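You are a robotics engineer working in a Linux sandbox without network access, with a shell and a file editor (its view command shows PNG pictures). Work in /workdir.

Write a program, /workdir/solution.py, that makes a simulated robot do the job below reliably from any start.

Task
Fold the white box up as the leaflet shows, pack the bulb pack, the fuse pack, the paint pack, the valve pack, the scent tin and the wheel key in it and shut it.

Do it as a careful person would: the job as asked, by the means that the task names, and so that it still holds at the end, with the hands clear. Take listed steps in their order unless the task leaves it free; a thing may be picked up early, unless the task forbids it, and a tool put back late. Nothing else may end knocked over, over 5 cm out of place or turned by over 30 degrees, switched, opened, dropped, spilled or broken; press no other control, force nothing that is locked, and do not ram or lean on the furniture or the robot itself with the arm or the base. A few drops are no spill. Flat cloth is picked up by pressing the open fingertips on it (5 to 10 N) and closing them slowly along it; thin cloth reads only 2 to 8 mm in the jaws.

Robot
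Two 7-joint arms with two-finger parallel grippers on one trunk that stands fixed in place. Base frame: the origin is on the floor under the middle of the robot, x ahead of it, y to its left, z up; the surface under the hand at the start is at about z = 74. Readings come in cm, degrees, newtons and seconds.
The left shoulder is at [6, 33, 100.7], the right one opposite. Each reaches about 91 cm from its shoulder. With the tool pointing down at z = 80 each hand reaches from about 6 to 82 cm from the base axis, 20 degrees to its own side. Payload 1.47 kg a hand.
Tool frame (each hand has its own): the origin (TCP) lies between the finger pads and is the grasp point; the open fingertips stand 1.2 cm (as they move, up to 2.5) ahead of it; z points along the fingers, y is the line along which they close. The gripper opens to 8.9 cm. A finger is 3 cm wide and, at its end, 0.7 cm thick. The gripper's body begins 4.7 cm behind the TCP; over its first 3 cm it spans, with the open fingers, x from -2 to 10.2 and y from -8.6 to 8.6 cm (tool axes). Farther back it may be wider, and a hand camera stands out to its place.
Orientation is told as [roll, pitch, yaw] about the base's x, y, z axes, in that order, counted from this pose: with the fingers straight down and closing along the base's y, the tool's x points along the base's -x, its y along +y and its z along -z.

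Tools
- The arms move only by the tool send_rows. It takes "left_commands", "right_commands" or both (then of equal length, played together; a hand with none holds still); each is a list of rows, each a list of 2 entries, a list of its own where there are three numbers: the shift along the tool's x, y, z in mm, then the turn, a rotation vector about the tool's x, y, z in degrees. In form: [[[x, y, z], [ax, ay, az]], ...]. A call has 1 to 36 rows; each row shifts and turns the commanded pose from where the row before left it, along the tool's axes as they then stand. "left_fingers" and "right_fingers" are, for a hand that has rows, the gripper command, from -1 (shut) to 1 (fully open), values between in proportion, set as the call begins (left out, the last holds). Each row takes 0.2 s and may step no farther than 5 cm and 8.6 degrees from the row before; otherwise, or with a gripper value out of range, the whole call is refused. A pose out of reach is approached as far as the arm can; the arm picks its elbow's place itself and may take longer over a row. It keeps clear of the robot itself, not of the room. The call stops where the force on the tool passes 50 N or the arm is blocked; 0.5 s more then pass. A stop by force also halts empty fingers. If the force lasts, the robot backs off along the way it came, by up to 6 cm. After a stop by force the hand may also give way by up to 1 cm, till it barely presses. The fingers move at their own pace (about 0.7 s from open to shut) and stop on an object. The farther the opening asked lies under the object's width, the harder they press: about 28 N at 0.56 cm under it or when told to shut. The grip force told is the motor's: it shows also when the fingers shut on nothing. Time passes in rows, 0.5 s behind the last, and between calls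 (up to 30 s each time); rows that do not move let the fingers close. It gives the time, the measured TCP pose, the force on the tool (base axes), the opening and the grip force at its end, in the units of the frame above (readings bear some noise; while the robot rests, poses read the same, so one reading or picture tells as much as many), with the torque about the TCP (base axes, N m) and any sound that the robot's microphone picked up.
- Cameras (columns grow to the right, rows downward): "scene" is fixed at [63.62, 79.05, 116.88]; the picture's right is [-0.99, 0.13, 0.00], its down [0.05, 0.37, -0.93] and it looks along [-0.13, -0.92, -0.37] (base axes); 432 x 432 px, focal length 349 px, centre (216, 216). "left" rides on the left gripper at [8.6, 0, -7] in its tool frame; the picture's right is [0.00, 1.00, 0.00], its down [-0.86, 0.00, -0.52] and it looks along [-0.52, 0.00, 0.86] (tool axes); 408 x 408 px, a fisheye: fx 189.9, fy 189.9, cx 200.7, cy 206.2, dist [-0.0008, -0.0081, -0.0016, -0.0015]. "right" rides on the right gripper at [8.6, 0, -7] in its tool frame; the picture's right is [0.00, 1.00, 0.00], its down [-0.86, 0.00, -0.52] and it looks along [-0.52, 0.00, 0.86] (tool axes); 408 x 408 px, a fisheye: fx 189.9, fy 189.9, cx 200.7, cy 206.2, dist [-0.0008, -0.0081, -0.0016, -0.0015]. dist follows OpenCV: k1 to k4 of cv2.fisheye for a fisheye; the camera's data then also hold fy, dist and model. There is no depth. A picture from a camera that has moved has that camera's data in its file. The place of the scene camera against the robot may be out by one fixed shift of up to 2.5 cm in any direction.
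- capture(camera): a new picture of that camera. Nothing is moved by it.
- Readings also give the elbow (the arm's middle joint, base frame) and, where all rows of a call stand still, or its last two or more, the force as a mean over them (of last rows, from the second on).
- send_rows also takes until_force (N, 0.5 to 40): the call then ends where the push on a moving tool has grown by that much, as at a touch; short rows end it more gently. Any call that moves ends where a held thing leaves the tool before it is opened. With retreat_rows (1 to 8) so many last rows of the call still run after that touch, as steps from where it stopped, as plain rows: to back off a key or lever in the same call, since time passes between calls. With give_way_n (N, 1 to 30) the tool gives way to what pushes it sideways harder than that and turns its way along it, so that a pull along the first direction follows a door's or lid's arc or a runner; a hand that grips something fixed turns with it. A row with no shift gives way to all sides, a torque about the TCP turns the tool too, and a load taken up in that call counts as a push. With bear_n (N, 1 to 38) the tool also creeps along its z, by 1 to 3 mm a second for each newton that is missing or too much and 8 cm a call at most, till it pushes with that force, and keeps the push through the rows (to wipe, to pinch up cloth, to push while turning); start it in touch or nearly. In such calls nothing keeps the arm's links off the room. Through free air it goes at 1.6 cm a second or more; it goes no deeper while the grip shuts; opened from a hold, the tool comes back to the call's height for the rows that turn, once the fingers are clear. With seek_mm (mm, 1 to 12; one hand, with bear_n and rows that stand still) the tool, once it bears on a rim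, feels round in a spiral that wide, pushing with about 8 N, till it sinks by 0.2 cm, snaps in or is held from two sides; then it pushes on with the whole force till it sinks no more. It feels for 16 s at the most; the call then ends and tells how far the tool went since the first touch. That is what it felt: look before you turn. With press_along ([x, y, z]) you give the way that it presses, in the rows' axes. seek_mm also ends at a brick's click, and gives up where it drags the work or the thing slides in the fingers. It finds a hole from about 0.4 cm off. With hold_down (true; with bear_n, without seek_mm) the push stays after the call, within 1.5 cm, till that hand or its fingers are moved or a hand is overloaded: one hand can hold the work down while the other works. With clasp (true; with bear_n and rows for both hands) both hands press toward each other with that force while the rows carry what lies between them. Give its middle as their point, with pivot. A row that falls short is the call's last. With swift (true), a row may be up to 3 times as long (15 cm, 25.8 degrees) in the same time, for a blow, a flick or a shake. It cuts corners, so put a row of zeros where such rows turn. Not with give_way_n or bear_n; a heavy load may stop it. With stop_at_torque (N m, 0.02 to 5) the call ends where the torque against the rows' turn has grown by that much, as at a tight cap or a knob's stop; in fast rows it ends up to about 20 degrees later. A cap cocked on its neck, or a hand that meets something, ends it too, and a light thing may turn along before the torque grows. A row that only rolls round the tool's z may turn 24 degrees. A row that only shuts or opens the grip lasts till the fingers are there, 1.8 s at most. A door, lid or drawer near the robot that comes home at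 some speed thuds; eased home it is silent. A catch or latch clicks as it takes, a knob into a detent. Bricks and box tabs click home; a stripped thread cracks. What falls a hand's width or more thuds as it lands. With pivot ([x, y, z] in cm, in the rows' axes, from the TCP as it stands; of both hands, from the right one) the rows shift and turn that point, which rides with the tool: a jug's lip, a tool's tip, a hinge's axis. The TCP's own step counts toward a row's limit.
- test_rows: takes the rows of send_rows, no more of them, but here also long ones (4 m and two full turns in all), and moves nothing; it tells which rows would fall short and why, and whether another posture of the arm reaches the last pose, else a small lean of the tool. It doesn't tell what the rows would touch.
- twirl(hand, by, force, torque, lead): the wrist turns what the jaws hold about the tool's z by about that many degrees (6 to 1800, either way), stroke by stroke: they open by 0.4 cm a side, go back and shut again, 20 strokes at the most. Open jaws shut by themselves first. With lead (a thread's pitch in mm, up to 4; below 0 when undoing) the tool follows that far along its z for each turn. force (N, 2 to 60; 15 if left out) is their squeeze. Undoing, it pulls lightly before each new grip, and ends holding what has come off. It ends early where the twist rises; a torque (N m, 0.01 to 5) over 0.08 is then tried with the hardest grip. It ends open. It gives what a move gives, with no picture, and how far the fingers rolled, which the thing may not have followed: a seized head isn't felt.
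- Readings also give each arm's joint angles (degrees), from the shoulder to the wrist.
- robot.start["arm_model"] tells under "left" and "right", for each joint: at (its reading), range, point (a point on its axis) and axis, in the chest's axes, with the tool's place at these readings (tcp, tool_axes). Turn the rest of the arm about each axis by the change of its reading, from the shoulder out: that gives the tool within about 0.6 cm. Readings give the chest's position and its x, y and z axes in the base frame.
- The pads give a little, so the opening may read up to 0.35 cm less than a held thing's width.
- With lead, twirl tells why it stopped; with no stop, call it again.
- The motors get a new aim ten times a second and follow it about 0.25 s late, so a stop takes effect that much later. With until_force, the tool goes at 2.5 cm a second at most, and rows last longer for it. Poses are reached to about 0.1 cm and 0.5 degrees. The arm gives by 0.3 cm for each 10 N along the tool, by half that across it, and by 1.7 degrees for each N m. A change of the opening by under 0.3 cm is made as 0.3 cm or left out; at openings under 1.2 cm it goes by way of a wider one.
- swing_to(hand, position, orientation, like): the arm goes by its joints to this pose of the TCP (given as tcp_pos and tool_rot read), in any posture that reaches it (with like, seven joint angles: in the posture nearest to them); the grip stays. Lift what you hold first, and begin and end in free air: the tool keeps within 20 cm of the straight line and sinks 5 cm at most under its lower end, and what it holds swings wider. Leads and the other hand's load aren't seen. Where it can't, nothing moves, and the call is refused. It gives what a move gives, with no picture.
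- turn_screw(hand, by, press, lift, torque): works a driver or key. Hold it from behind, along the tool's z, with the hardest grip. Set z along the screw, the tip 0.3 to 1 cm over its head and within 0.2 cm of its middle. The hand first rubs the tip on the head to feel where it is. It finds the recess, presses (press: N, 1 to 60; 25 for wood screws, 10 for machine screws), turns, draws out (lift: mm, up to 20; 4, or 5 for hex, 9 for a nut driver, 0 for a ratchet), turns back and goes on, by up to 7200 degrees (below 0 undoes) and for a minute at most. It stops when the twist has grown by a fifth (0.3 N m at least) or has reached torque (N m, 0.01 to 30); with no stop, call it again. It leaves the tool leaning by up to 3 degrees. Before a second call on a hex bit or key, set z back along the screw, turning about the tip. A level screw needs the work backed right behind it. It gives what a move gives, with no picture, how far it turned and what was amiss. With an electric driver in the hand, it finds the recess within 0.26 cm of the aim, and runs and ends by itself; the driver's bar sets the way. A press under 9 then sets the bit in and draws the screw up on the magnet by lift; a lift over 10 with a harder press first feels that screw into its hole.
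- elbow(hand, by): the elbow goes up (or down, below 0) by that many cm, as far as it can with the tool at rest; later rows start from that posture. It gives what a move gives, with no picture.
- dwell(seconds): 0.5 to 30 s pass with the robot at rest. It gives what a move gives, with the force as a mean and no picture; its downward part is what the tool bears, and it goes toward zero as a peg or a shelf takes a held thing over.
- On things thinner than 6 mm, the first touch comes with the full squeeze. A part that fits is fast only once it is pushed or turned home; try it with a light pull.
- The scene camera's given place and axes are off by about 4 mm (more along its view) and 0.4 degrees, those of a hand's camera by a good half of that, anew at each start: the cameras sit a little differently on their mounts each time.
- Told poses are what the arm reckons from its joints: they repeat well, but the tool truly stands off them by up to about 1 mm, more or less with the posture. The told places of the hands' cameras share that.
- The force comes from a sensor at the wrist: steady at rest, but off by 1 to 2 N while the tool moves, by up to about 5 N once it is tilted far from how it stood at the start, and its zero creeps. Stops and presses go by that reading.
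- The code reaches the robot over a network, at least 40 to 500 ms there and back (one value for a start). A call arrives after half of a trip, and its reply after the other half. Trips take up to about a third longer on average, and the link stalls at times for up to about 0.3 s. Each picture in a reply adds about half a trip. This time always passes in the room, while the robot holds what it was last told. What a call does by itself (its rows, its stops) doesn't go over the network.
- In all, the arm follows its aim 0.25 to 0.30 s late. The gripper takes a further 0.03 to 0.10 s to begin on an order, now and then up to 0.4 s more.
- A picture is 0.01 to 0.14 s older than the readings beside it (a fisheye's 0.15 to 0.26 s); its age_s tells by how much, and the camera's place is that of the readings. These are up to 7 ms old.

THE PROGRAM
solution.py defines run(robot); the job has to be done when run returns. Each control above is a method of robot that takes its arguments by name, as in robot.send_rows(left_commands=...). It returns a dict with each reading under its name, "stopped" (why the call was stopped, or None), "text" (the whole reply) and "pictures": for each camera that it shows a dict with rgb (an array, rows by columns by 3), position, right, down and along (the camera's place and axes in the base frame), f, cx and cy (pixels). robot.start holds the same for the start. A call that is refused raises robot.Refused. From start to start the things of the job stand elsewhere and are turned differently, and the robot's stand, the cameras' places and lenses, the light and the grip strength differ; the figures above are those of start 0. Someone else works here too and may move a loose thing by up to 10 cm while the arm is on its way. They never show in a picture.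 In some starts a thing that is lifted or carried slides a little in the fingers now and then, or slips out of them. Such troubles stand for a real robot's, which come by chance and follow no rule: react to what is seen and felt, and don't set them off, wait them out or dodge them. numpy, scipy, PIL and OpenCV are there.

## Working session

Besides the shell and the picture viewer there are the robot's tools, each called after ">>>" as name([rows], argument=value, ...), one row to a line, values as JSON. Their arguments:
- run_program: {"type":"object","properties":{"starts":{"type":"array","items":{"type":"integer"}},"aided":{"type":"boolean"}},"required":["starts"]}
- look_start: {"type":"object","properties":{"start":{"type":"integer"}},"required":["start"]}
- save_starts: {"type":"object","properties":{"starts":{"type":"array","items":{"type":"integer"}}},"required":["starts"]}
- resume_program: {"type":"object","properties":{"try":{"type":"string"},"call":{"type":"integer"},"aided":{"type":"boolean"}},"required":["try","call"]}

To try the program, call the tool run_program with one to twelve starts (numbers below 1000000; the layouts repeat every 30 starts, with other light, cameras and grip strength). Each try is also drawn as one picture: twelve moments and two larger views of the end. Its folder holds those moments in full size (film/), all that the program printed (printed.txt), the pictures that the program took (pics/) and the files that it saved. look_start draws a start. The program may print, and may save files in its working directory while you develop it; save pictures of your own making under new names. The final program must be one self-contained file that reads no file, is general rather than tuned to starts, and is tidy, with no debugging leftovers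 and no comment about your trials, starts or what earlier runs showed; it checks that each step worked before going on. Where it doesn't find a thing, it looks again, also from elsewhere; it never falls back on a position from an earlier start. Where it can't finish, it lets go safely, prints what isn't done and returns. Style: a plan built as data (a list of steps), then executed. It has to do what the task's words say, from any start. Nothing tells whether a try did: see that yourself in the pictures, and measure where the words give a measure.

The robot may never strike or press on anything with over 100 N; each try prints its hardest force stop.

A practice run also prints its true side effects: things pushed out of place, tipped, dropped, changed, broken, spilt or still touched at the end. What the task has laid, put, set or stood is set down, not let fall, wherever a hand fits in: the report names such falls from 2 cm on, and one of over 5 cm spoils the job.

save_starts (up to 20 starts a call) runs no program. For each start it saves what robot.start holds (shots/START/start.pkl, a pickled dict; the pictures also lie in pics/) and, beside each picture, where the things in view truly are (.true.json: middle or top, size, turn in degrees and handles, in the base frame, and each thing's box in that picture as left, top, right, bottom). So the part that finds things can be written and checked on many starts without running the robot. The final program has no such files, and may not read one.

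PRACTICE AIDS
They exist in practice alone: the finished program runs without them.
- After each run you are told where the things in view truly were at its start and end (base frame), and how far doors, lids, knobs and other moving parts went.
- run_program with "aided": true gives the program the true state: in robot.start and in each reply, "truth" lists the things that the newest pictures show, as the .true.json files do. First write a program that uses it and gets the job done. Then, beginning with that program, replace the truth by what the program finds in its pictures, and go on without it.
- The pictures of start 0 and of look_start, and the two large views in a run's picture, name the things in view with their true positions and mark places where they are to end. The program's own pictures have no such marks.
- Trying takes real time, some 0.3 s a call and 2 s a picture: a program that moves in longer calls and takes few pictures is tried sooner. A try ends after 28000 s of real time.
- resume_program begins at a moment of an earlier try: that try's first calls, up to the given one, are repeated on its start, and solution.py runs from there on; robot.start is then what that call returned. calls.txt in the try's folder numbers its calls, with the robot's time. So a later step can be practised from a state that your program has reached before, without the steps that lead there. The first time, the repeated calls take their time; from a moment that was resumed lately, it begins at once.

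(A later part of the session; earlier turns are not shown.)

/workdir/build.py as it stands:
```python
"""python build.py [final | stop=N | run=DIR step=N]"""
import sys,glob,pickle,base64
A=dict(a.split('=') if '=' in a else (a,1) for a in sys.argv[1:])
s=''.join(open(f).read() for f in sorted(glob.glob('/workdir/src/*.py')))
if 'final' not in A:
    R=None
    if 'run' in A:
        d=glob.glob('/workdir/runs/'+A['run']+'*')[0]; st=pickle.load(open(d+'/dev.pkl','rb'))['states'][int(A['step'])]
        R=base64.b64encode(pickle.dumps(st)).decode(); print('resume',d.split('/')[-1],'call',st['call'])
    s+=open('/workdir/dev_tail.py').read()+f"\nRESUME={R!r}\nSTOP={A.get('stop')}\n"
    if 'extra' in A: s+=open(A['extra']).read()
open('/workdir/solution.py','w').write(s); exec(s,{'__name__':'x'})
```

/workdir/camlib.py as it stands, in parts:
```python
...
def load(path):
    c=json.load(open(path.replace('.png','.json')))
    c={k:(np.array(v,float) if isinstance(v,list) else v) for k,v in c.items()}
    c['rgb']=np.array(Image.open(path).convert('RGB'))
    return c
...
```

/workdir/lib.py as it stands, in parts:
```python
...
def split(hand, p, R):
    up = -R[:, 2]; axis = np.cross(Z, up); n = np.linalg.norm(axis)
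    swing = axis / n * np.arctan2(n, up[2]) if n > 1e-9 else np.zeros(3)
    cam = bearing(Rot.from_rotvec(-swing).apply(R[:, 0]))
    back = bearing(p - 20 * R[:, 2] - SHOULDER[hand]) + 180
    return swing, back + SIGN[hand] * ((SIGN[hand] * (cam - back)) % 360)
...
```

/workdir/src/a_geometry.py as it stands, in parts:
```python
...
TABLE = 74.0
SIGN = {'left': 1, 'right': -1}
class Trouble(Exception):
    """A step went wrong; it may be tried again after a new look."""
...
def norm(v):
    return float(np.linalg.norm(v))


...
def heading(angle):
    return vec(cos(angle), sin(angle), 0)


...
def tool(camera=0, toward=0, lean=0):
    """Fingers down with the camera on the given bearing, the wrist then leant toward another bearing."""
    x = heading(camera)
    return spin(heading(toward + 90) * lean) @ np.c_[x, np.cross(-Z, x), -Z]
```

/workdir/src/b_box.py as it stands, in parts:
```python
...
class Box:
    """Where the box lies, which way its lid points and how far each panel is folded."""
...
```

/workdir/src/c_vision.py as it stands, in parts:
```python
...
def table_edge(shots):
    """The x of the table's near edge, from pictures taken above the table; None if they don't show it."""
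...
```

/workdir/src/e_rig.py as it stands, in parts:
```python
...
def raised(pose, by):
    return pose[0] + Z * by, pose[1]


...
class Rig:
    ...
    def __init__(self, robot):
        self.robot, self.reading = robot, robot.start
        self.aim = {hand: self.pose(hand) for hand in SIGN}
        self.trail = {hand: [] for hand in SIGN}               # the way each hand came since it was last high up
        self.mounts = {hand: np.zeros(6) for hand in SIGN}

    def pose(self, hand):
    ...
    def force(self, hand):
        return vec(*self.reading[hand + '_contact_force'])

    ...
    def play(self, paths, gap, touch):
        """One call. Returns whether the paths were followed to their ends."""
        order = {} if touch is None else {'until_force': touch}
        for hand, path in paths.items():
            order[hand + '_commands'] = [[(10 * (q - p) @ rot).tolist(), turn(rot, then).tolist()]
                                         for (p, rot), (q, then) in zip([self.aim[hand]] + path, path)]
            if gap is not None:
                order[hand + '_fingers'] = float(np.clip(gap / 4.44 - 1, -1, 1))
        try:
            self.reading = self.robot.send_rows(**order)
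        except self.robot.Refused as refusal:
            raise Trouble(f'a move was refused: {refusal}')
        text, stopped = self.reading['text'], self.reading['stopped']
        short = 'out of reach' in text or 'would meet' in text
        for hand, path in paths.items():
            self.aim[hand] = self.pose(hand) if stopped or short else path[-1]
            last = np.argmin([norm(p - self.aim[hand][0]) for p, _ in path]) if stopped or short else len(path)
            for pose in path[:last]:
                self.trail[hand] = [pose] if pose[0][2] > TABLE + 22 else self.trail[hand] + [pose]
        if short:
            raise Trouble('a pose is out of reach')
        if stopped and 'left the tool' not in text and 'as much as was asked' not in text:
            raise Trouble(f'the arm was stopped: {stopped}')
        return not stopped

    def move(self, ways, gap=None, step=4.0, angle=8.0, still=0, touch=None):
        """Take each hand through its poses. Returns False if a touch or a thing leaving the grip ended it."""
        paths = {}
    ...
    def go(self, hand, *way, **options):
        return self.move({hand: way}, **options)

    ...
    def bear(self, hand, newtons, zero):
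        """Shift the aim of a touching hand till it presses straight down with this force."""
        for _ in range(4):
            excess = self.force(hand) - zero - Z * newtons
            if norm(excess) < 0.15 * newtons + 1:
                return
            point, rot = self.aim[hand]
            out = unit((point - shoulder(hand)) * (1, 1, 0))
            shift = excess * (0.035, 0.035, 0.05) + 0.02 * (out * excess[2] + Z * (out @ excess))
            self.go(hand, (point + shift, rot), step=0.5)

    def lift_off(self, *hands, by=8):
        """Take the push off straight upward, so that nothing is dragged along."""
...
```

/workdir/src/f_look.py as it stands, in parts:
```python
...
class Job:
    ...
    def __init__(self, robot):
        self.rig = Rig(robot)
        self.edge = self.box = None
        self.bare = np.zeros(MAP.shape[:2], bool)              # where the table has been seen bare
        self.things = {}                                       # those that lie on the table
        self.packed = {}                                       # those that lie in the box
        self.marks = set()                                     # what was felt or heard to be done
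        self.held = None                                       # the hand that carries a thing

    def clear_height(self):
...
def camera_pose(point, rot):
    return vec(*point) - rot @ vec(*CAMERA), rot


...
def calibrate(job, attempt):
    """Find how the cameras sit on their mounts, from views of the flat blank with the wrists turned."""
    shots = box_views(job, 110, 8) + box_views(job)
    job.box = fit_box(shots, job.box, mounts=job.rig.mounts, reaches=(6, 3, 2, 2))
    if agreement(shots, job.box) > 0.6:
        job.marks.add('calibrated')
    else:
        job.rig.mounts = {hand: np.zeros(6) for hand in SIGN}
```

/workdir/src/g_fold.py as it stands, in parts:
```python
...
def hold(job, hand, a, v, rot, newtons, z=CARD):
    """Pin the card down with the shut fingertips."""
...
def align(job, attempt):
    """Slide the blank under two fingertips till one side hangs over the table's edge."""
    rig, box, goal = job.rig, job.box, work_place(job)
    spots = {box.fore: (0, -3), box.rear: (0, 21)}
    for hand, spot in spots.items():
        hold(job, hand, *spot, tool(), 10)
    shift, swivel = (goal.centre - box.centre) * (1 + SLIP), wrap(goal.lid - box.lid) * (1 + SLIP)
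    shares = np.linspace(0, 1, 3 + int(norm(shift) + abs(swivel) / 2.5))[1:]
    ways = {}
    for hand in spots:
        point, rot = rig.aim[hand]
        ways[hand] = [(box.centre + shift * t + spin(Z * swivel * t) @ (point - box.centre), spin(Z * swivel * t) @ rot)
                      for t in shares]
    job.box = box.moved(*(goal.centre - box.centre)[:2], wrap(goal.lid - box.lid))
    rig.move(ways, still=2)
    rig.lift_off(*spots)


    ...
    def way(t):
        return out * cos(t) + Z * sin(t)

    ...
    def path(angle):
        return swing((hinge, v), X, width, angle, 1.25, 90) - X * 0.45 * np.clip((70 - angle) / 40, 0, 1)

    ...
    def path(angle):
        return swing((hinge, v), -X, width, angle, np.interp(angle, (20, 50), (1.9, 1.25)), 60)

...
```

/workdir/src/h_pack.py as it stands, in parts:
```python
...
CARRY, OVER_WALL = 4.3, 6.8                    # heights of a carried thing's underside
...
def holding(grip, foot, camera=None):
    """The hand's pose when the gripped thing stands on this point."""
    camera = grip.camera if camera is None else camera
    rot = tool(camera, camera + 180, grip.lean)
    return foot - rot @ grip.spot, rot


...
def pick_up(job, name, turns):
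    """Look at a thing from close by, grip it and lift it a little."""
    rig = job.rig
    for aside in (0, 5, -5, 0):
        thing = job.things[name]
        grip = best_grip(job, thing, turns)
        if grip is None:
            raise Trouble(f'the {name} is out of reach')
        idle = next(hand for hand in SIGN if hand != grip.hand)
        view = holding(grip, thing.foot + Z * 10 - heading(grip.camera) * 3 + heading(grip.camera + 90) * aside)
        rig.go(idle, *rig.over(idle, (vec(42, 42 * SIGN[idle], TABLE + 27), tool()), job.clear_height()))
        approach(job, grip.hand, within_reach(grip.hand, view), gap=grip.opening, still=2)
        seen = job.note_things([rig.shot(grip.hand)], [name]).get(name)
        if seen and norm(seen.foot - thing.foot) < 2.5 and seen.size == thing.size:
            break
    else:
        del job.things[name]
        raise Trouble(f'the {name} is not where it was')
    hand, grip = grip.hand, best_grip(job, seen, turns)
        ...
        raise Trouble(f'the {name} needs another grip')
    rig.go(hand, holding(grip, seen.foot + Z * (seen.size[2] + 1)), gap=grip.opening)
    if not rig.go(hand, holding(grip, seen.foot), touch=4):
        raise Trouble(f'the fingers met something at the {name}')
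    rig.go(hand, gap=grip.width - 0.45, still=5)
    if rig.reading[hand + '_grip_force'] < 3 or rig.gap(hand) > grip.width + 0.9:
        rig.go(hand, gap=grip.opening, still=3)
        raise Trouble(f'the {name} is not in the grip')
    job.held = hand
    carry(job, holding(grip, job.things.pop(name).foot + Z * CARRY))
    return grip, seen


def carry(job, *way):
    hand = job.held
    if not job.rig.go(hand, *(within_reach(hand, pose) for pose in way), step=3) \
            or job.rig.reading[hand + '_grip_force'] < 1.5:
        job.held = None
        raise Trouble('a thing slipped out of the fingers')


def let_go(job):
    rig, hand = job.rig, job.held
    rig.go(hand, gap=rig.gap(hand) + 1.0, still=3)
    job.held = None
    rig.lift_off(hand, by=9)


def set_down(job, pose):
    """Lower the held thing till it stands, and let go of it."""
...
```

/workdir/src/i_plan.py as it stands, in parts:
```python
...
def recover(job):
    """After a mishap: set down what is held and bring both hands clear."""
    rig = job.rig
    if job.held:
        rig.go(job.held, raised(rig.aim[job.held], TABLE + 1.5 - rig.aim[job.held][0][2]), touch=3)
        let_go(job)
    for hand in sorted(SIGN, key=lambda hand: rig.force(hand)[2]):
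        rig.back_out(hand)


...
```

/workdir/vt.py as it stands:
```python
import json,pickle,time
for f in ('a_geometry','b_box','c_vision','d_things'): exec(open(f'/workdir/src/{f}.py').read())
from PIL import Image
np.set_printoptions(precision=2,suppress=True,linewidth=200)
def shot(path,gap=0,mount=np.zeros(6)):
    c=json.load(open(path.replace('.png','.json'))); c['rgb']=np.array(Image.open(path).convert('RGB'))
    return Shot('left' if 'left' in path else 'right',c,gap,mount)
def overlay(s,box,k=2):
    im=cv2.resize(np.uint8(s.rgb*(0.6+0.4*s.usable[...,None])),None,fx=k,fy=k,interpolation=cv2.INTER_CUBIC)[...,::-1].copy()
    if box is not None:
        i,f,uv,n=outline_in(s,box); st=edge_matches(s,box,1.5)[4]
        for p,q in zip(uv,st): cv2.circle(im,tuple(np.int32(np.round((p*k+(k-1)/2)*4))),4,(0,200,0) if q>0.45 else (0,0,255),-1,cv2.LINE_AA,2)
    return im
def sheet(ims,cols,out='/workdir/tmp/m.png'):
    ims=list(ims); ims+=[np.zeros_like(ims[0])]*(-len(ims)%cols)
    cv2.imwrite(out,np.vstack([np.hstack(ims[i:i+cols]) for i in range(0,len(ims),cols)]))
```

```bash
cd /workdir && python - <<'E'
p='src/e_rig.py'; s=open(p).read()
s=s.replace('''        self.trail = {hand: [] for hand in SIGN}               # the way each hand came since it was last high up
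''','''        self.trail = {hand: [] for hand in SIGN}               # the way each hand came
        self.pushes = {}                                       # what the hands that hold something down press with
''')
s=s.replace('''        for hand, path in paths.items():
            self.aim[hand] = self.pose(hand) if stopped or short else path[-1]
            last = np.argmin([norm(p - self.aim[hand][0]) for p, _ in path]) if stopped or short else len(path)
            for pose in path[:last]:
                self.trail[hand] = [pose] if pose[0][2] > TABLE + 22 else self.trail[hand] + [pose]
''','''        for hand, path in paths.items():
            self.aim[hand] = self.pose(hand) if stopped or short else path[-1]
            last = np.argmin([norm(p - self.aim[hand][0]) for p, _ in path]) if stopped or short else len(path)
            self.trail[hand] += path[:last]
            self.pushes.pop(hand, None)
        slack = [hand for hand, (newtons, zero) in self.pushes.items()
                 if stopped and (self.force(hand) - zero)[2] < newtons / 3]        # a stop takes both hands' push off
        self.aim.update({hand: self.pose(hand) for hand in slack})
''')
s=s.replace('''            raise Trouble(f'the arm was stopped: {stopped}')
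        return not stopped
''','''            raise Trouble(f'the arm was stopped: {stopped}')
        for hand in slack:
            self.bear(hand, *self.pushes[hand])
        return not stopped
''')
s=s.replace('''            if norm(excess) < 0.15 * newtons + 1:
                return
''','''            if norm(excess) < 0.15 * newtons + 1:
                break
''')
s=s.replace('''            self.go(hand, (point + shift, rot), step=0.5)
''','''            self.go(hand, (point + shift, rot), step=0.5)
        self.pushes[hand] = newtons, zero
''')
s=s.replace("slack = [hand for","eased = [hand for").replace("for hand in slack","for hand in eased")
open(p,'w').write(s)

p='src/g_fold.py'; s=open(p).read()
s=s.replace("hold(job, hand, *spot, tool(), 10)","hold(job, hand, *spot, tool(), 12)")
open(p,'w').write(s)

p='src/f_look.py'; s=open(p).read()
s=s.replace('''        job.marks.add('calibrated')
''','''        job.marks.add('calibrated')
        edge = table_edge(shots[2:])
        job.edge = edge if edge and abs(edge - job.edge) < 1 else job.edge
''')
s=s.replace('''        self.held = None                                       # the hand that carries a thing
''','''        self.held = None                                       # the hand that carries a thing
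''')
open(p,'w').write(s)

p='src/h_pack.py'; s=open(p).read()
s=s.replace('''        view = holding(grip, thing.foot + Z * 10 - heading(grip.camera) * 3 + heading(grip.camera + 90) * aside)
''','''        view = camera_pose(thing.foot + Z * 20 + heading(grip.camera + 90) * aside, holding(grip, thing.foot)[1])
''')
s=s.replace('''    job.held = hand
    carry(job, holding(grip, job.things.pop(name).foot + Z * CARRY))
''','''    job.held, rig.trail[hand] = hand, [rig.aim[hand]]
    carry(job, holding(grip, job.things.pop(name).foot + Z * CARRY))
''')
s=s.replace('''        job.held = None
        raise Trouble('a thing slipped out of the fingers')
''','''        job.held, job.rig.trail[hand] = None, []
        raise Trouble('a thing slipped out of the fingers')
''')
open(p,'w').write(s)

p='src/i_plan.py'; s=open(p).read()
s=s.replace('''    """After a mishap: set down what is held and bring both hands clear."""
    rig = job.rig
    if job.held:
        rig.go(job.held, raised(rig.aim[job.held], TABLE + 1.5 - rig.aim[job.held][0][2]), touch=3)
        let_go(job)
''','''    """After a mishap: put back what is held and bring both hands clear."""
    rig = job.rig
    if job.held:
        origin, *way = rig.trail[job.held]
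        carry(job, *way[::-1])
        set_down(job, origin)
''')
open(p,'w').write(s)
E
python build.py
```

```text
(no output)
```

>>> run_program(starts=[1,14,28], aided=true)

```text
start 1: the program ran to its end; ended at 958 s after 417 calls; force stops 0; side effects: none; picture: runs/047_start1/film.png
truly, at the start (base frame, cm): white box middle [62.6, -14.9, 74.1], turned -6.0 degrees; bulb pack middle [80.9, -36.2, 75.7], turned -39.0 degrees; white box inside top [62.6, -14.8, 74.3], turned -6.0 degrees; fuse pack middle [68.1, -47.3, 75.0], turned 18.0 degrees; paint pack middle [52.2, -49.0, 75.3], turned 111.0 degrees; valve pack middle [57.4, 39.4, 75.1], turned -100.0 degrees; scent tin middle [81.6, 18.1, 75.3], turned -147.0 degrees; wheel key middle [48.2, 5.9, 75.8], turned -166.0 degrees; white box left lid wing middle [53.3, 7.1, 74.1], turned to 0.0 degrees (shut 90.0, open 0.0); white box lid flap middle [65.8, 15.1, 74.1], turned to 0.0 degrees (shut 90.0, open 0.0); white box lid middle [64.8, 5.6, 74.1], turned to 0.0 degrees (shut 90.0, open 0.0); white box left back ear middle [51.2, -3.2, 74.1], turned to 0.0 degrees (shut 90.0, open 0.0); white box back wall middle [63.7, -4.4, 74.1], turned to -0.0 degrees (shut 90.0, open 0.0); white box left front ear middle [49.0, -24.3, 74.1], turned to -0.0 degrees (shut 90.0, open 0.0); white box right lid wing middle [76.3, 4.7, 74.1], turned to 0.0 degrees (shut 90.0, open 0.0); white box left side middle [50.1, -13.6, 74.1], turned to 0.0 degrees (shut 90.0, open 0.0)
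truly, at the end (base frame, cm): white box middle [57.9, -9.1, 74.1], turned 0.0 degrees; bulb pack middle [63.4, -11.6, 76.0], turned -91.0 degrees; white box inside top [57.9, -8.9, 74.3], turned 0.0 degrees; fuse pack middle [56.7, -4.6, 75.3], turned -1.0 degrees; paint pack middle [51.2, -10.4, 75.6], turned 89.0 degrees; valve pack middle [57.4, 39.4, 75.1], turned -100.0 degrees; scent tin middle [81.6, 18.1, 75.3], turned -147.0 degrees; wheel key middle [65.2, 36.5, 75.8], turned -123.0 degrees; white box lid flap middle [58.0, 13.8, 89.4], turned to 57.3 degrees (shut 90.0, open 0.0); white box right lid wing middle [67.6, 7.4, 84.0], turned to 93.0 degrees (shut 90.0, open 0.0); white box lid middle [58.0, 8.4, 82.4], turned to 0.1 degrees (shut 90.0, open 0.0); white box wall top middle [57.8, -16.9, 79.0], turned to 88.8 degrees (shut 90.0, open 0.0); white box left lid wing middle [48.3, 7.5, 84.0], turned to 89.5 degrees (shut 90.0, open 0.0); white box inner wall middle [57.8, -16.5, 76.6], turned to 90.3 degrees (shut 90.0, open 0.0); white box front wall middle [57.8, -17.3, 76.6], turned to 89.4 degrees (shut 90.0, open 0.0); white box right side middle [68.1, -9.1, 76.6], turned to 89.1 degrees (shut 90.0, open 0.0)
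truly, parts that move: white box left lid wing turns from 90 (shut) to 0 (open) degrees: 0 at the start, 0 to 149.8 on the way, 89.5 at the end; white box lid flap turns from 90 (shut) to 0 (open) degrees: 0 at the start, 0 to 104.5 on the way, 57.3 at the end; white box lid turns from 90 (shut) to 0 (open) degrees: 0 at the start, -1.5 to 9.9 on the way, 0.1 at the end; white box left back ear turns from 90 (shut) to 0 (open) degrees: 0 at the start, -6.7 to 143.3 on the way, 85.3 at the end; white box back wall turns from 90 (shut) to 0 (open) degrees: -0 at the start, -0.4 to 89.6 on the way, 41.5 at the end; white box left front ear turns from 90 (shut) to 0 (open) degrees: -0 at the start, -6.7 to 139.8 on the way, 89.6 at the end; white box right lid wing turns from 90 (shut) to 0 (open) degrees: 0 at the start, 0 to 155.6 on the way, 93 at the end; white box left side turns from 90 (shut) to 0 (open) degrees: 0 at the start, 0 to 137.7 on the way, 89.2 at the end
Traceback (most recent call last):
  File "solution.py", line 1529, in run
    if not carry_out(job, wrapped(step, number)): result = f'FAILED at {number} {step.what}'; break
           ~~~~~~~~~^^^^^^^^^^^^^^^^^^^^^^^^^^^^
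  File "solution.py", line 1443, in carry_out
    stage()
    ~~~~~^^
  File "solution.py", line 1514, in act
    try: step.act(job, attempt)
         ~~~~~~~~^^^^^^^^^^^^^^
  File "solution.py", line 1316, in pack
    grip = best_grip(job, job.things[name], (angle,))
                          ~~~~~~~~~~^^^^^^
KeyError: 'paint pack'
 t=957 troubles 1

start 14: the program ran to its end; ended at 250 s after 117 calls; force stops 0; side effects: none; picture: runs/047_start14/film.png
truly, at the start (base frame, cm): white box middle [50.1, 5.3, 74.1], turned 178.0 degrees; bulb pack middle [66.3, -34.0, 75.7], turned -81.0 degrees; white box inside top [50.1, 5.1, 74.3], turned 178.0 degrees; fuse pack middle [52.0, -43.1, 75.0], turned -97.0 degrees; paint pack middle [40.9, -45.3, 75.3], turned 106.0 degrees; valve pack middle [43.5, 29.8, 75.1], turned -173.0 degrees; scent tin middle [57.1, 46.4, 75.3], turned 168.0 degrees; wheel key middle [37.7, 37.2, 75.8], turned -81.0 degrees; white box right lid wing middle [38.0, -15.3, 74.1], turned to 0.0 degrees (shut 90.0, open 0.0); white box lid middle [49.5, -15.4, 74.1], turned to 0.0 degrees (shut 90.0, open 0.0); white box lid flap middle [49.2, -25.0, 74.1], turned to 0.0 degrees (shut 90.0, open 0.0); white box right front ear middle [37.9, 16.4, 74.1], turned to -0.0 degrees (shut 90.0, open 0.0); white box inner wall middle [50.6, 21.3, 74.1], turned to 0.0 degrees (shut 90.0, open 0.0); white box wall top middle [50.5, 18.6, 74.1], turned to -0.0 degrees (shut 90.0, open 0.0); white box right back ear middle [37.3, -4.9, 74.1], turned to 0.0 degrees (shut 90.0, open 0.0); white box back wall middle [49.8, -5.3, 74.1], turned to -0.0 degrees (shut 90.0, open 0.0)
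truly, at the end (base frame, cm): white box middle [41.1, 8.8, 74.2], turned 179.0 degrees; bulb pack middle [66.3, -34.0, 75.7], turned -81.0 degrees; white box inside top [41.1, 8.6, 74.3], turned 179.0 degrees; fuse pack middle [52.0, -43.1, 75.0], turned -97.0 degrees; paint pack middle [40.9, -45.3, 75.3], turned 106.0 degrees; valve pack middle [46.1, 42.5, 75.1], turned -167.0 degrees; scent tin middle [57.1, 46.4, 75.3], turned 168.0 degrees; wheel key middle [35.1, 42.6, 75.8], turned -70.0 degrees; white box right front ear middle [28.6, 19.6, 74.3], turned to 1.1 degrees (shut 90.0, open 0.0); white box right lid wing middle [29.3, -12.1, 74.2], turned to 0.0 degrees (shut 90.0, open 0.0); white box wall top middle [41.2, 22.1, 74.2], turned to -0.0 degrees (shut 90.0, open 0.0); white box inner wall middle [41.2, 24.8, 74.3], turned to -0.0 degrees (shut 90.0, open 0.0); white box front wall middle [41.2, 19.3, 74.2], turned to 0.9 degrees (shut 90.0, open 0.0); white box lid flap middle [40.7, -21.5, 74.2], turned to 0.0 degrees (shut 90.0, open 0.0); white box lid middle [40.8, -11.9, 74.1], turned to 0.0 degrees (shut 90.0, open 0.0); white box right side middle [28.5, 8.9, 74.2], turned to 1.4 degrees (shut 90.0, open 0.0)
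truly, parts that move: white box right lid wing turns from 90 (shut) to 0 (open) degrees: 0 at the start, 0 to 0.1 on the way, 0 at the end; white box lid turns from 90 (shut) to 0 (open) degrees: 0 at the start, 0 to 0 on the way, 0 at the end; white box lid flap turns from 90 (shut) to 0 (open) degrees: 0 at the start, 0 to 0 on the way, 0 at the end; white box right front ear turns from 90 (shut) to 0 (open) degrees: -0 at the start, -0 to 1.2 on the way, 1.1 at the end; white box inner wall turns from 90 (shut) to 0 (open) degrees: 0 at the start, 0 to 0 on the way, -0 at the end; white box wall top turns from 90 (shut) to 0 (open) degrees: -0 at the start, -0 to -0 on the way, -0 at the end; white box right back ear turns from 90 (shut) to 0 (open) degrees: 0 at the start, -0.5 to 0 on the way, -0.5 at the end; white box back wall turns from 90 (shut) to 0 (open) degrees: -0 at the start, -0 to 14.4 on the way, -0 at the end
FAILED at 4 start the far side t=249 troubles 1

start 28: the program ran to its end; ended at 151 s after 84 calls; force stops 0; side effects: none; picture: runs/047_start28/film.png
truly, at the start (base frame, cm): white box middle [57.4, -12.4, 74.1], turned 5.0 degrees; bulb pack middle [68.1, -48.5, 75.7], turned -125.0 degrees; white box inside top [57.4, -12.2, 74.3], turned 5.0 degrees; fuse pack middle [79.0, -26.8, 75.0], turned -150.0 degrees; paint pack middle [61.0, -44.0, 75.3], turned 77.0 degrees; valve pack middle [66.8, 36.3, 75.1], turned 30.0 degrees; scent tin middle [54.1, 28.3, 75.3], turned -149.0 degrees; wheel key middle [69.3, 25.7, 75.8], turned 4.0 degrees; white box left front ear middle [45.8, -24.2, 74.1], turned to -0.0 degrees (shut 90.0, open 0.0); white box front wall middle [58.3, -23.0, 74.1], turned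 to -0.0 degrees (shut 90.0, open 0.0); white box left side middle [44.8, -13.5, 74.1], turned to 0.0 degrees (shut 90.0, open 0.0); white box wall top middle [58.5, -25.7, 74.1], turned to -0.0 degrees (shut 90.0, open 0.0); white box inner wall middle [58.8, -28.4, 74.1], turned to -0.0 degrees (shut 90.0, open 0.0); white box left lid wing middle [44.0, 7.4, 74.1], turned to 0.0 degrees (shut 90.0, open 0.0); white box lid flap middle [54.7, 17.7, 74.1], turned to 0.0 degrees (shut 90.0, open 0.0); white box lid middle [55.5, 8.1, 74.1], turned to 0.0 degrees (shut 90.0, open 0.0)
truly, at the end (base frame, cm): white box middle [47.8, -9.2, 74.2], turned 1.0 degrees; bulb pack middle [68.1, -48.5, 75.7], turned -125.0 degrees; white box inside top [47.8, -9.1, 74.3], turned 1.0 degrees; fuse pack middle [79.0, -26.8, 75.0], turned -150.0 degrees; paint pack middle [61.0, -44.0, 75.3], turned 77.0 degrees; valve pack middle [62.9, 43.6, 75.1], turned 10.0 degrees; scent tin middle [52.4, 38.5, 75.3], turned -135.0 degrees; wheel key middle [69.3, 25.7, 75.8], turned 4.0 degrees; white box left front ear middle [35.4, -20.2, 74.2], turned to 0.0 degrees (shut 90.0, open 0.0); white box left lid wing middle [35.9, 11.5, 74.2], turned to 0.1 degrees (shut 90.0, open 0.0); white box lid flap middle [47.3, 21.0, 74.2], turned to 0.0 degrees (shut 90.0, open 0.0); white box wall top middle [48.0, -22.5, 74.2], turned to -0.0 degrees (shut 90.0, open 0.0); white box front wall middle [47.9, -19.8, 74.2], turned to 0.0 degrees (shut 90.0, open 0.0); white box inner wall middle [48.0, -25.2, 74.2], turned to -0.0 degrees (shut 90.0, open 0.0); white box lid middle [47.4, 11.4, 74.1], turned to 0.0 degrees (shut 90.0, open 0.0); white box left side middle [35.2, -9.4, 74.2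], turned to 0.0 degrees (shut 90.0, open 0.0)
truly, parts that move: white box left front ear turns from 90 (shut) to 0 (open) degrees: -0 at the start, -0 to -0 on the way, 0 at the end; white box front wall turns from 90 (shut) to 0 (open) degrees: -0 at the start, -0 to -0 on the way, 0 at the end; white box left side turns from 90 (shut) to 0 (open) degrees: 0 at the start, 0 to 0 on the way, 0 at the end; white box wall top turns from 90 (shut) to 0 (open) degrees: -0 at the start, -0 to -0 on the way, -0 at the end; white box inner wall turns from 90 (shut) to 0 (open) degrees: -0 at the start, -0 to -0 on the way, -0 at the end; white box left lid wing turns from 90 (shut) to 0 (open) degrees: 0 at the start, 0 to 0.1 on the way, 0.1 at the end; white box lid flap turns from 90 (shut) to 0 (open) degrees: 0 at the start, 0 to 0 on the way, 0 at the end; white box lid turns from 90 (shut) to 0 (open) degrees: 0 at the start, 0 to 0 on the way, 0 at the end
FAILED at 2 lay the blank along the table's edge t=151 troubles 0
```

```bash
cd /workdir && for s in 1 14 28; do cat runs/047_start$s/notes.txt | grep -v '^  File\|^    '; done
```

```text
[0 c7 t12] find the box and the thing (16.5 -14.9 444.3) err[0.03 0.02] 0.3 tilt0 
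[1 c19 t39] make room for the folding (16.5 -14.9 444.3) err[0.03 0.02] 0.3 tilt0 
[2 c35 t69] lay the blank along the ta ag0.89 (6.8 -9.2 449.8) err[-0.01 -0.04] -0.2 tilt0 
[2 c49 t93] lay the blank along the ta ag0.90 (6.2 -9.1 450.0) err[0.   0.02] 0.0 tilt0 
[3 c55 t103] true up the cameras (6.1 -9.0 449.8) err[-0.    0.09] -0.2 tilt0 
[4 c67 t136] start the far side ag0.90 (6.2 -8.9 449.6) err[0.05 0.06] -0.4 tilt0 fS=15
[5 c84 t188] fold the far side up ag0.82 (6.0 -8.8 449.5) err[0.   0.09] -0.5 tilt0 fS=83
[7 c100 t239] fold the near side up ag0.76 (6.0 -8.8 449.5) err[0.1  0.06] 0.5 tilt0 fS=83 nS=82/82
[8 c116 t286] turn the back ears in ag0.82 (6.0 -8.8 449.3) err[0.02 0.06] 0.3 tilt0 fS=79 fBE=79 nS=78/78 nBE=81
[9 c132 t326] turn the front ears in ag0.81 (6.0 -8.8 449.4) err[0.02 0.1 ] 0.4 tilt0 fS=81 fFE=75 fBE=80 nS=78/78 nFE=76/77 nBE=81
[11 c146 t366] crease the top of the fron ag0.80 (6.1 -8.7 448.7) err[0.06 0.13] -0.3 tilt0 WT=52/56 fS=81 fFE=75 fBE=80 nS=78/78 nFE=76/77 nBE=81
[12 c161 t393] lay the blank along the ta ag0.80 (6.1 -8.8 449.3) err[0.1  0.12] 0.3 tilt0 WT=52/56 fS=81 fFE=75 fBE=80 nS=78/78 nFE=76/77 nBE=82
[13 c174 t426] raise the front wall ag0.81 (6.0 -8.5 448.8) err[0.02 0.09] -0.2 tilt0 FW=48/48 WT=56/52 fS=77 fFE=74 fBE=80 nS=77/76 nFE=74/77 nBE=82
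  !! 185 stopped in row 3 (right hand): the held thing left the tool; the commanded pose is now the measured one
  !! 190 stopped in row 2 (right hand): the held thing left the tool; the commanded pose is now the measured one
[14 c201 t476] roll the front wall over t ag0.70 (6.2 -8.0 448.7) err[0.06 0.06] -0.3 tilt0 FW=90/90 WT=90/79 IW=90/100 fS=90 fFE=90 fBE=80 nS=90/89 nFE=90/90 nBE=81
  !! 204 heard: click, click
[15 c213 t495] lock the front wall ag0.71 (6.4 -7.9 448.6) err[0.02 0.11] -0.4 tilt0 FW=89/89 WT=78/89 IW=90/90 fS=90 fFE=90 fBE=81 nS=91/89 nFE=84/90 nBE=82
[16 c227 t520] lay the blank along the ta ag0.71 (6.1 -8.8 449.5) err[-0.01  0.14] -0.5 tilt0 FW=89/89 WT=79/89 IW=90/90 fS=89 fFE=90 fBE=81 nS=91/89 nFE=86/90 nBE=82
[17 c239 t552] start the far wing ag0.72 (6.1 -8.8 449.1) err[-0.06  0.09] 0.1 tilt0 FW=89/89 WT=79/89 IW=90/90 fS=89 fFE=90 fBE=81 fW=18 nS=91/89 nFE=87/90 nBE=82
[18 c258 t600] fold the far wing in ag0.72 (6.1 -8.9 449.2) err[-0.02  0.07] 0.2 tilt0 FW=89/89 WT=80/89 IW=90/90 fS=88 fFE=84 fBE=81 fW=93 nS=92/89 nFE=87/90 nBE=81
[20 c276 t646] fold the near wing in ag0.65 (6.1 -9.1 449.1) err[-0.02  0.05] 0.1 tilt0 FW=89/89 WT=80/89 IW=90/90 fS=88 fFE=84 fBE=81 fW=94 nS=91/89 nFE=87/90 nBE=82 nW=116/90
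[22 c292 t683] fold the flap in ag0.65 (6.2 -9.2 449.4) err[0.1  0.08] -0.6 tilt0 FW=89/89 WT=79/89 IW=90/90 FL=57/57 fS=89 fFE=84 fBE=80 fW=95 nS=90/89 nFE=87/90 nBE=81 nW=111/90
[24 c305 t715] start the back wall ag0.64 (6.1 -9.3 449.1) err[0.04 0.01] 0.1 tilt0 FW=89/89 WT=79/89 IW=90/90 BW=16 FL=60/57 fS=89 fFE=84 fBE=80 fW=94 nS=90/89 nFE=87/90 nBE=83 nW=111/90
[25 c318 t753] raise the back wall ag0.65 (5.9 -9.3 449.4) err[-0.06  0.03] -0.6 tilt0 FW=89/89 WT=79/89 IW=90/90 BW=42 FL=57/57 fS=88 fFE=85 fBE=85 fW=94/93 nS=92 nFE=87/90 nBE=87 nW=113/90
[26 c327 t771] pull the box onto the tabl ag0.69 (11.6 -9.0 89.5) err[0.02 0.06] -0.5 tilt0 FW=89/89 WT=79/89 IW=90/90 BW=42 FL=57/57 fS=88 fFE=84 fBE=86 fW=94/93 nS=92 nFE=86/90 nBE=87 nW=121/90
  TROUBLE at 334: the bulb pack is not in the grip
[27 c339 t796] pack the bulb pack ag0.71 (11.7 -9.0 89.5) err[0.06 0.06] -0.5 tilt0 FW=89/89 WT=79/89 IW=90/90 BW=42 FL=57/57 fS=89 fFE=84 fBE=87 fW=94/93 nS=92 nFE=87/90 nBE=87 nW=124/90
[27 c372 t866] pack the bulb pack ag0.72 (11.7 -9.0 89.6) err[-0.    0.09] -0.4 tilt0 FW=89/89 WT=79/89 IW=90/90 BW=42 FL=57/57 fS=89 fFE=85 fBE=86 fW=94/93 nS=93 nFE=86/90 nBE=87 nW=125/90 in:b
[28 c387 t899] pack the fuse pack ag0.73 (11.7 -9.0 89.6) err[-0.    0.07] -0.4 tilt0 FW=89/89 WT=78/89 IW=90/90 BW=42 FL=57/57 fS=89 fFE=84 fBE=87 fW=95/93 nS=93 nFE=87/90 nBE=86 nW=125/90 in:b,f
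[29 c417 t957] pack the paint pack ag0.76 (11.7 -9.0 89.5) err[-0.01  0.09] -0.5 tilt0 FW=90/89 WT=79/89 IW=90/90 BW=42 FL=57/57 fS=89 fFE=84/90 fBE=86 fW=95/93 nS=94 nFE=87 nBE=84 nW=124/90 in:b,f
Traceback (most recent call last):
KeyError: 'paint pack'

[0 c7 t12] find the box and the thing (19.0 5.0 268.4) err[-0.05 -0.32] 0.4 tilt0 
[1 c31 t56] make room for the folding (19.0 5.0 268.4) err[-0.05 -0.32] 0.4 tilt0 
[2 c45 t83] lay the blank along the ta ag0.92 (7.3 8.8 268.7) err[-0.06 -0.2 ] -0.3 tilt0 
[2 c59 t106] lay the blank along the ta ag0.90 (6.4 9.0 269.4) err[-0.03 -0.15] -0.6 tilt0 
[3 c65 t116] true up the cameras (6.4 9.1 269.4) err[0.06 0.04] -0.6 tilt0 
  !! 73 right hand out of reach, approached as far as the arm can: row 13 (row 13: the arm would meet the robot's body; short by 0.8 cm and 0.0 degrees)
  TROUBLE at 73: a pose is out of reach
[4 c78 t146] start the far side ag0.96 (10.5 9.1 268.2) err[0.01 0.  ] 0.2 tilt0 
[4 c91 t181] start the far side ag0.92 (10.4 9.0 268.6) err[ 0.07 -0.  ] -0.4 tilt0 fS=13
[4 c104 t215] start the far side ag0.91 (10.1 8.9 268.8) err[ 0.03 -0.02] -0.2 tilt0 fS=14
[4 c117 t249] start the far side ag0.91 (9.9 8.8 269.2) err[ 0.   -0.01] 0.2 tilt0 fS=8
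FAILED at 4 start the far side
[0 c7 t12] find the box and the thing (16.3 -12.1 95.4) err[-0.07  0.34] 0.4 tilt0 
[1 c31 t58] make room for the folding (16.3 -12.1 95.4) err[-0.07  0.34] 0.4 tilt0 
[2 c45 t85] lay the blank along the ta ag0.88 (7.2 -9.2 92.5) err[-0.12  0.33] 0.5 tilt0 
[2 c59 t108] lay the blank along the ta ag0.89 (6.6 -9.0 91.5) err[-0.1   0.26] 0.5 tilt0 
[2 c72 t130] lay the blank along the ta ag0.87 (6.6 -9.0 91.5) err[-0.18  0.32] 0.5 tilt0 
[2 c84 t151] lay the blank along the ta ag0.87 (6.6 -8.9 91.4) err[-0.19  0.26] 0.4 tilt0 
FAILED at 2 lay the blank along the table's edge
```

```bash
cd /workdir && grep -A56 -- '--- 27 .* #0' runs/047_start1/log.txt | cut -c1-150 | sed 's/l p.*| //'; ls runs/047_start1/pics | tail -42 | grep png | tr '\n' ' '; grep -A12 -- '--- 2 .* #2' runs/047_start28/log.txt | cut -c1-150
```

```text
--- 27 pack the bulb pack #0
328 t=774 l* p[42.0, 42.12, 100.84] F[-0.1, 0.1, -0.2] g0.0/22.3 | r p[48.99, -22.02, 100.0] F[-0.5, 0.8, -0.7] g0.0/22.7 
329 t=779 r* p[75.67, -32.14, 85.06] F[-0.2, 0.3, -1.1] g6.2/0.0 
330 capture {'camera': 'right'}
331 t=781 r* p[80.71, -35.95, 82.48] F[-0.3, 0.8, -0.9] g6.2/0.0 
332 t=783 r* p[80.73, -36.01, 78.02] F[-0.5, 0.9, -0.4] g6.2/0.1 
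333 t=785 r* p[80.74, -36.02, 78.03] F[-0.5, 1.1, -0.5] g3.32/0.0 
334 t=787 r* p[80.74, -36.01, 78.03] F[-0.2, 1.0, -0.4] g6.2/0.0 
  TROUBLE at 334: the bulb pack is not in the grip
335 t=788 l* p[42.03, 42.08, 100.84] F[-0.1, 0.0, -0.6] g0.0/21.9 | r p[80.74, -36.02, 78.03] F[-0.4, 0.8, -0.4] g6.2/0.0 
336 t=792 r* p[75.59, -32.13, 85.08] F[-0.7, 0.6, -0.7] g6.2/0.1 
337 t=796 l* p[49.24, 18.07, 99.84] F[-0.1, 0.2, -0.6] g0.0/22.4 | r* p[48.97, -21.98, 100.02] F[-0.3, 0.6, -1.0] g0.0/21.9 
338 capture {'camera': 'right'}
339 capture {'camera': 'left'}
[27 c339 t796] pack the bulb pack ag0.71 (11.7 -9.0 89.5) err[0.06 0.06] -0.5 tilt0 FW=89/89 WT=79/89 IW=90/90 BW=42 FL=57/57 fS=89 fFE=84 fBE=87 fW=9
--- 27 pack the bulb pack #1
340 t=799 l* p[42.0, 42.05, 100.83] F[-0.3, 0.2, -0.6] g0.0/22.5 | r p[48.99, -21.97, 100.02] F[-0.4, 0.7, -1.0] g0.0/21.4 
341 t=804 r* p[76.0, -32.11, 85.01] F[-0.4, 1.0, -0.1] g6.2/0.1 
342 capture {'camera': 'right'}
343 t=806 l* p[42.04, 42.06, 100.83] F[-0.1, 0.0, -0.4] g0.0/22.5 | r p[76.02, -32.11, 85.04] F[-0.4, 1.1, -0.1] g6.2/0.1 
344 t=809 r* p[79.2, -28.31, 85.05] F[-0.5, 0.9, -0.5] g6.2/0.0 
345 capture {'camera': 'right'}
346 t=811 l* p[42.04, 42.05, 100.83] F[0.4, -0.1, -0.6] g0.0/22.2 | r p[79.21, -28.31, 85.07] F[-0.2, 0.9, -0.2] g6.2/0.1 
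347 t=814 r* p[63.43, -37.22, 87.0] F[-0.3, 0.3, -0.5] g6.2/0.0 
348 capture {'camera': 'right'}
349 t=817 r* p[73.5, -38.81, 82.19] F[-0.3, 0.5, -0.8] g6.2/0.1 
350 t=821 r* p[73.55, -38.68, 77.72] F[0.1, 0.7, -0.7] g6.2/0.0 
351 t=823 r* p[73.55, -38.69, 77.72] F[-0.3, 0.7, -0.8] g3.76/10.9 
352 t=824 r* p[73.55, -38.65, 81.98] F[-0.6, 0.6, -0.9] g3.76/10.9 
353 t=827 r* p[58.96, -42.53, 81.97] F[-0.1, 0.4, -0.7] g3.76/11.0 
354 t=830 r* p[58.96, -42.57, 78.91] F[-0.3, 0.4, -1.0] g3.76/10.8 
355 t=832 r* p[58.95, -42.52, 77.74] F[-0.8, 1.0, -0.3] g3.76/11.0 stopped in row 8 (right ha
356 t=834 r* p[58.95, -42.52, 77.74] F[-0.2, 1.0, -0.4] g4.8/0.1 
357 t=835 r* p[58.93, -42.58, 86.72] F[-0.4, 0.5, -0.2] g4.8/0.0 
358 t=836 l* p[42.04, 42.06, 100.83] F[0.0, -0.2, -0.3] g0.0/22.6 | r p[58.93, -42.58, 86.72] F[-0.3, 0.2, -0.2] g4.8/0.1 
359 t=839 r* p[50.51, -41.02, 87.0] F[-0.3, 0.7, -0.7] g6.2/0.0 
360 capture {'camera': 'right'}
361 t=842 r* p[58.89, -42.67, 81.97] F[-0.3, 0.6, -0.8] g6.2/0.1 
362 t=844 r* p[58.85, -42.65, 77.64] F[0.1, 0.2, -0.9] g6.2/0.1 
363 t=846 r* p[58.84, -42.65, 77.64] F[-0.1, 0.2, -0.6] g3.76/12.8 
364 t=848 r* p[58.87, -42.66, 81.96] F[0.2, 0.6, -1.0] g3.76/12.8 
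365 t=853 r* p[63.4, -11.88, 84.5] F[-0.2, 0.9, -0.8] g3.76/13.0 
366 t=856 r* p[63.35, -11.9, 79.06] F[-0.4, 0.6, -1.2] g3.76/13.3 
367 t=858 r* p[63.39, -11.82, 77.95] F[-0.5, 0.8, 0.0] g3.76/13.2 stopped in row 7 (right hand
368 t=860 r* p[63.39, -11.82, 77.95] F[-0.6, 1.1, -0.1] g4.75/0.1 
369 t=862 r* p[63.4, -11.94, 86.93] F[-0.2, 0.5, -0.5] g4.75/0.0 
370 t=866 l* p[49.36, 18.04, 99.8] F[0.0, 0.1, -0.5] g0.0/22.3 | r* p[49.11, -21.96, 100.05] F[-0.1, 0.6, -0.2] g0.0/22.6 
371 capture {'camera': 'right'}
372 capture {'camera': 'left'}
[27 c372 t866] pack the bulb pack ag0.72 (11.7 -9.0 89.6) err[-0.    0.09] -0.4 tilt0 FW=89/89 WT=79/89 IW=90/90 BW=42 FL=57/57 fS=89 fFE=85 fBE=86 fW
--- 28 pack the fuse pack #0
373 t=870 l* p[42.03, 42.06, 100.84] F[0.2, -0.1, -0.4] g0.0/22.2 | r p[49.1, -21.93, 100.05] F[-0.2, 0.5, 0.0] g0.0/22.7 
374 t=875 r* p[65.45, -39.48, 87.07] F[0.4, 0.7, -0.1] g7.59/0.0 
375 capture {'camera': 'right'}
376 t=877 r* p[68.27, -47.46, 79.96] F[0.2, 0.3, -0.1] g7.59/0.0 
377 t=878 r* p[68.17, -47.49, 76.95] F[-0.5, 0.9, -0.1] g7.59/0.1 
378 t=881 r* p[68.18, -47.49, 77.0] F[-0.7, 0.8, -0.4] g5.17/10.5 
394_right.png 397_right.png 410_right.png 421_right.png 422_left.png 425_right.png 437_right.png 438_left.png 441_right.png 453_right.png 454_left.png 456_left.png 457_right.png 459_left.png 460_right.png 462_left.png 463_right.png 465_left.png 466_right.png 468_left.png 469_right.png --- 2 lay the blank along the table's edge #2
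60 t=111 l p[38.5, 17.82, 99.99] F[-0.3, 0.0, 0.1] g0.0/15.9 | r* p[47.74, -12.08, 82.95] F[0.2, 0.0, 0.0] g0.0/16.5 
61 t=114 l p[38.49, 17.83, 99.99] F[-0.4, 0.0, 0.2] g0.0/16.8 | r* p[47.73, -12.1, 76.74] F[0.3, -0.2, 0.8] g0.0/14.1 stopped in row 2 (right hand): t
62 t=116 l p[38.48, 17.83, 100.0] F[-0.3, 0.0, 0.2] g0.0/16.5 | r* p[47.72, -12.11, 76.71] F[-1.3, -1.4, 11.9] g0.0/14.2 
63 t=118 l* p[47.12, 11.74, 82.99] F[0.1, -0.1, 0.3] g0.0/15.9 | r p[47.72, -12.1, 76.71] F[-1.3, -1.4, 12.0] g0.0/14.3 
64 t=121 l* p[47.16, 11.83, 76.73] F[-0.6, -0.1, 1.0] g0.0/14.3 | r p[47.68, -12.12, 76.73] F[-0.6, -0.3, 1.6] g0.0/14.5 stopped in row 2 (left hand):
65 t=122 l p[47.16, 11.83, 76.73] F[-0.3, -0.1, 0.1] g0.0/16.5 | r* p[47.7, -12.12, 76.72] F[-1.8, -1.5, 12.2] g0.0/14.1 
66 t=123 l* p[47.16, 11.83, 76.7] F[-3.1, 1.7, 11.6] g0.0/14.3 | r p[47.7, -12.12, 76.71] F[-1.2, -1.3, 11.7] g0.0/13.9 
67 t=124 l* p[47.15, 11.83, 76.7] F[-1.7, 0.8, 12.6] g0.0/13.9 | r p[47.7, -12.12, 76.71] F[-1.3, -1.4, 11.7] g0.0/14.5 
68 t=126 l* p[47.14, 11.81, 76.7] F[-0.9, -0.7, 11.9] g0.0/13.6 | r* p[47.27, -12.07, 76.73] F[4.3, -0.7, 8.5] g0.0/14.5 
69 t=127 l* p[47.13, 11.76, 84.72] F[-0.3, 0.0, 0.0] g0.0/16.5 | r* p[47.31, -12.08, 84.68] F[0.1, 0.1, -0.1] g0.0/16.3 
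70 t=130 l* p[38.3, 17.96, 99.93] F[-0.3, 0.0, -0.1] g0.0/16.6 | r* p[38.41, -22.05, 100.01] F[0.2, 0.1, 0.0] g0.0/16.6 
71 capture {'camera': 'right'}
```

```bash
cd /workdir && cat > lk.py <<'E'
exec(open('/workdir/vt.py').read())
import glob,re
def looks(run):
    d=glob.glob('/workdir/runs/'+run+'*')[0]; D=pickle.load(open(d+'/dev.pkl','rb'))
    caps=[int(l.split()[0]) for l in open(d+'/log.txt') if ' capture ' in l]
    pics=sorted([f for f in glob.glob(d+'/pics/*.png') if not f.split('/')[-1].startswith('000_')],key=lambda f:int(f.split('/')[-1].split('_')[0]))
    P=dict(zip(caps,pics)) if len(caps)==len(pics) else dict(zip(caps,pics[-len(caps):]))
    for l in D['looks']:
        c=[k for k in caps if k<=l['call']]
        l['pics']=[P[k] for k in (c[-2:] if 'caps' not in l else l['caps'])]
        l['shots']=lambda l=l:[shot(p,0,l['mounts']['left' if 'left' in p.split('/')[-1] else 'right']) for p in l['pics']]
    return D['looks'],P
E
python - <<'E'
exec(open('/workdir/lk.py').read())
Ls,P=looks('047_start1')
print(len(Ls),[(l['step'],l['call']) for l in Ls])
l=[l for l in Ls if l['step']==20][0]; s=l['shots']()
ims=[overlay(s[1],Box(*l['after']),3)[100:850,200:1050]]
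ks=sorted(P); print([(k,P[k].split('/')[-1]) for k in ks[-14:]])
x=shot(P[[k for k in ks if k>387][1]]); ims.append(overlay(x,None,3)[100:850,200:1050])
sheet(ims,2)
E
```

```text
24 [(2, 35), (2, 49), (4, 67), (5, 84), (7, 100), (8, 116), (9, 132), (11, 146), (12, 161), (13, 174), (14, 201), (15, 213), (16, 227), (17, 239), (18, 258), (20, 276), (22, 292), (24, 305), (25, 318), (26, 327), (27, 339), (27, 372), (28, 387), (29, 417)]
[(387, '438_left.png'), (390, '441_right.png'), (401, '453_right.png'), (402, '454_left.png'), (404, '456_left.png'), (405, '457_right.png'), (407, '459_left.png'), (408, '460_right.png'), (410, '462_left.png'), (411, '463_right.png'), (413, '465_left.png'), (414, '466_right.png'), (416, '468_left.png'), (417, '469_right.png')]
```

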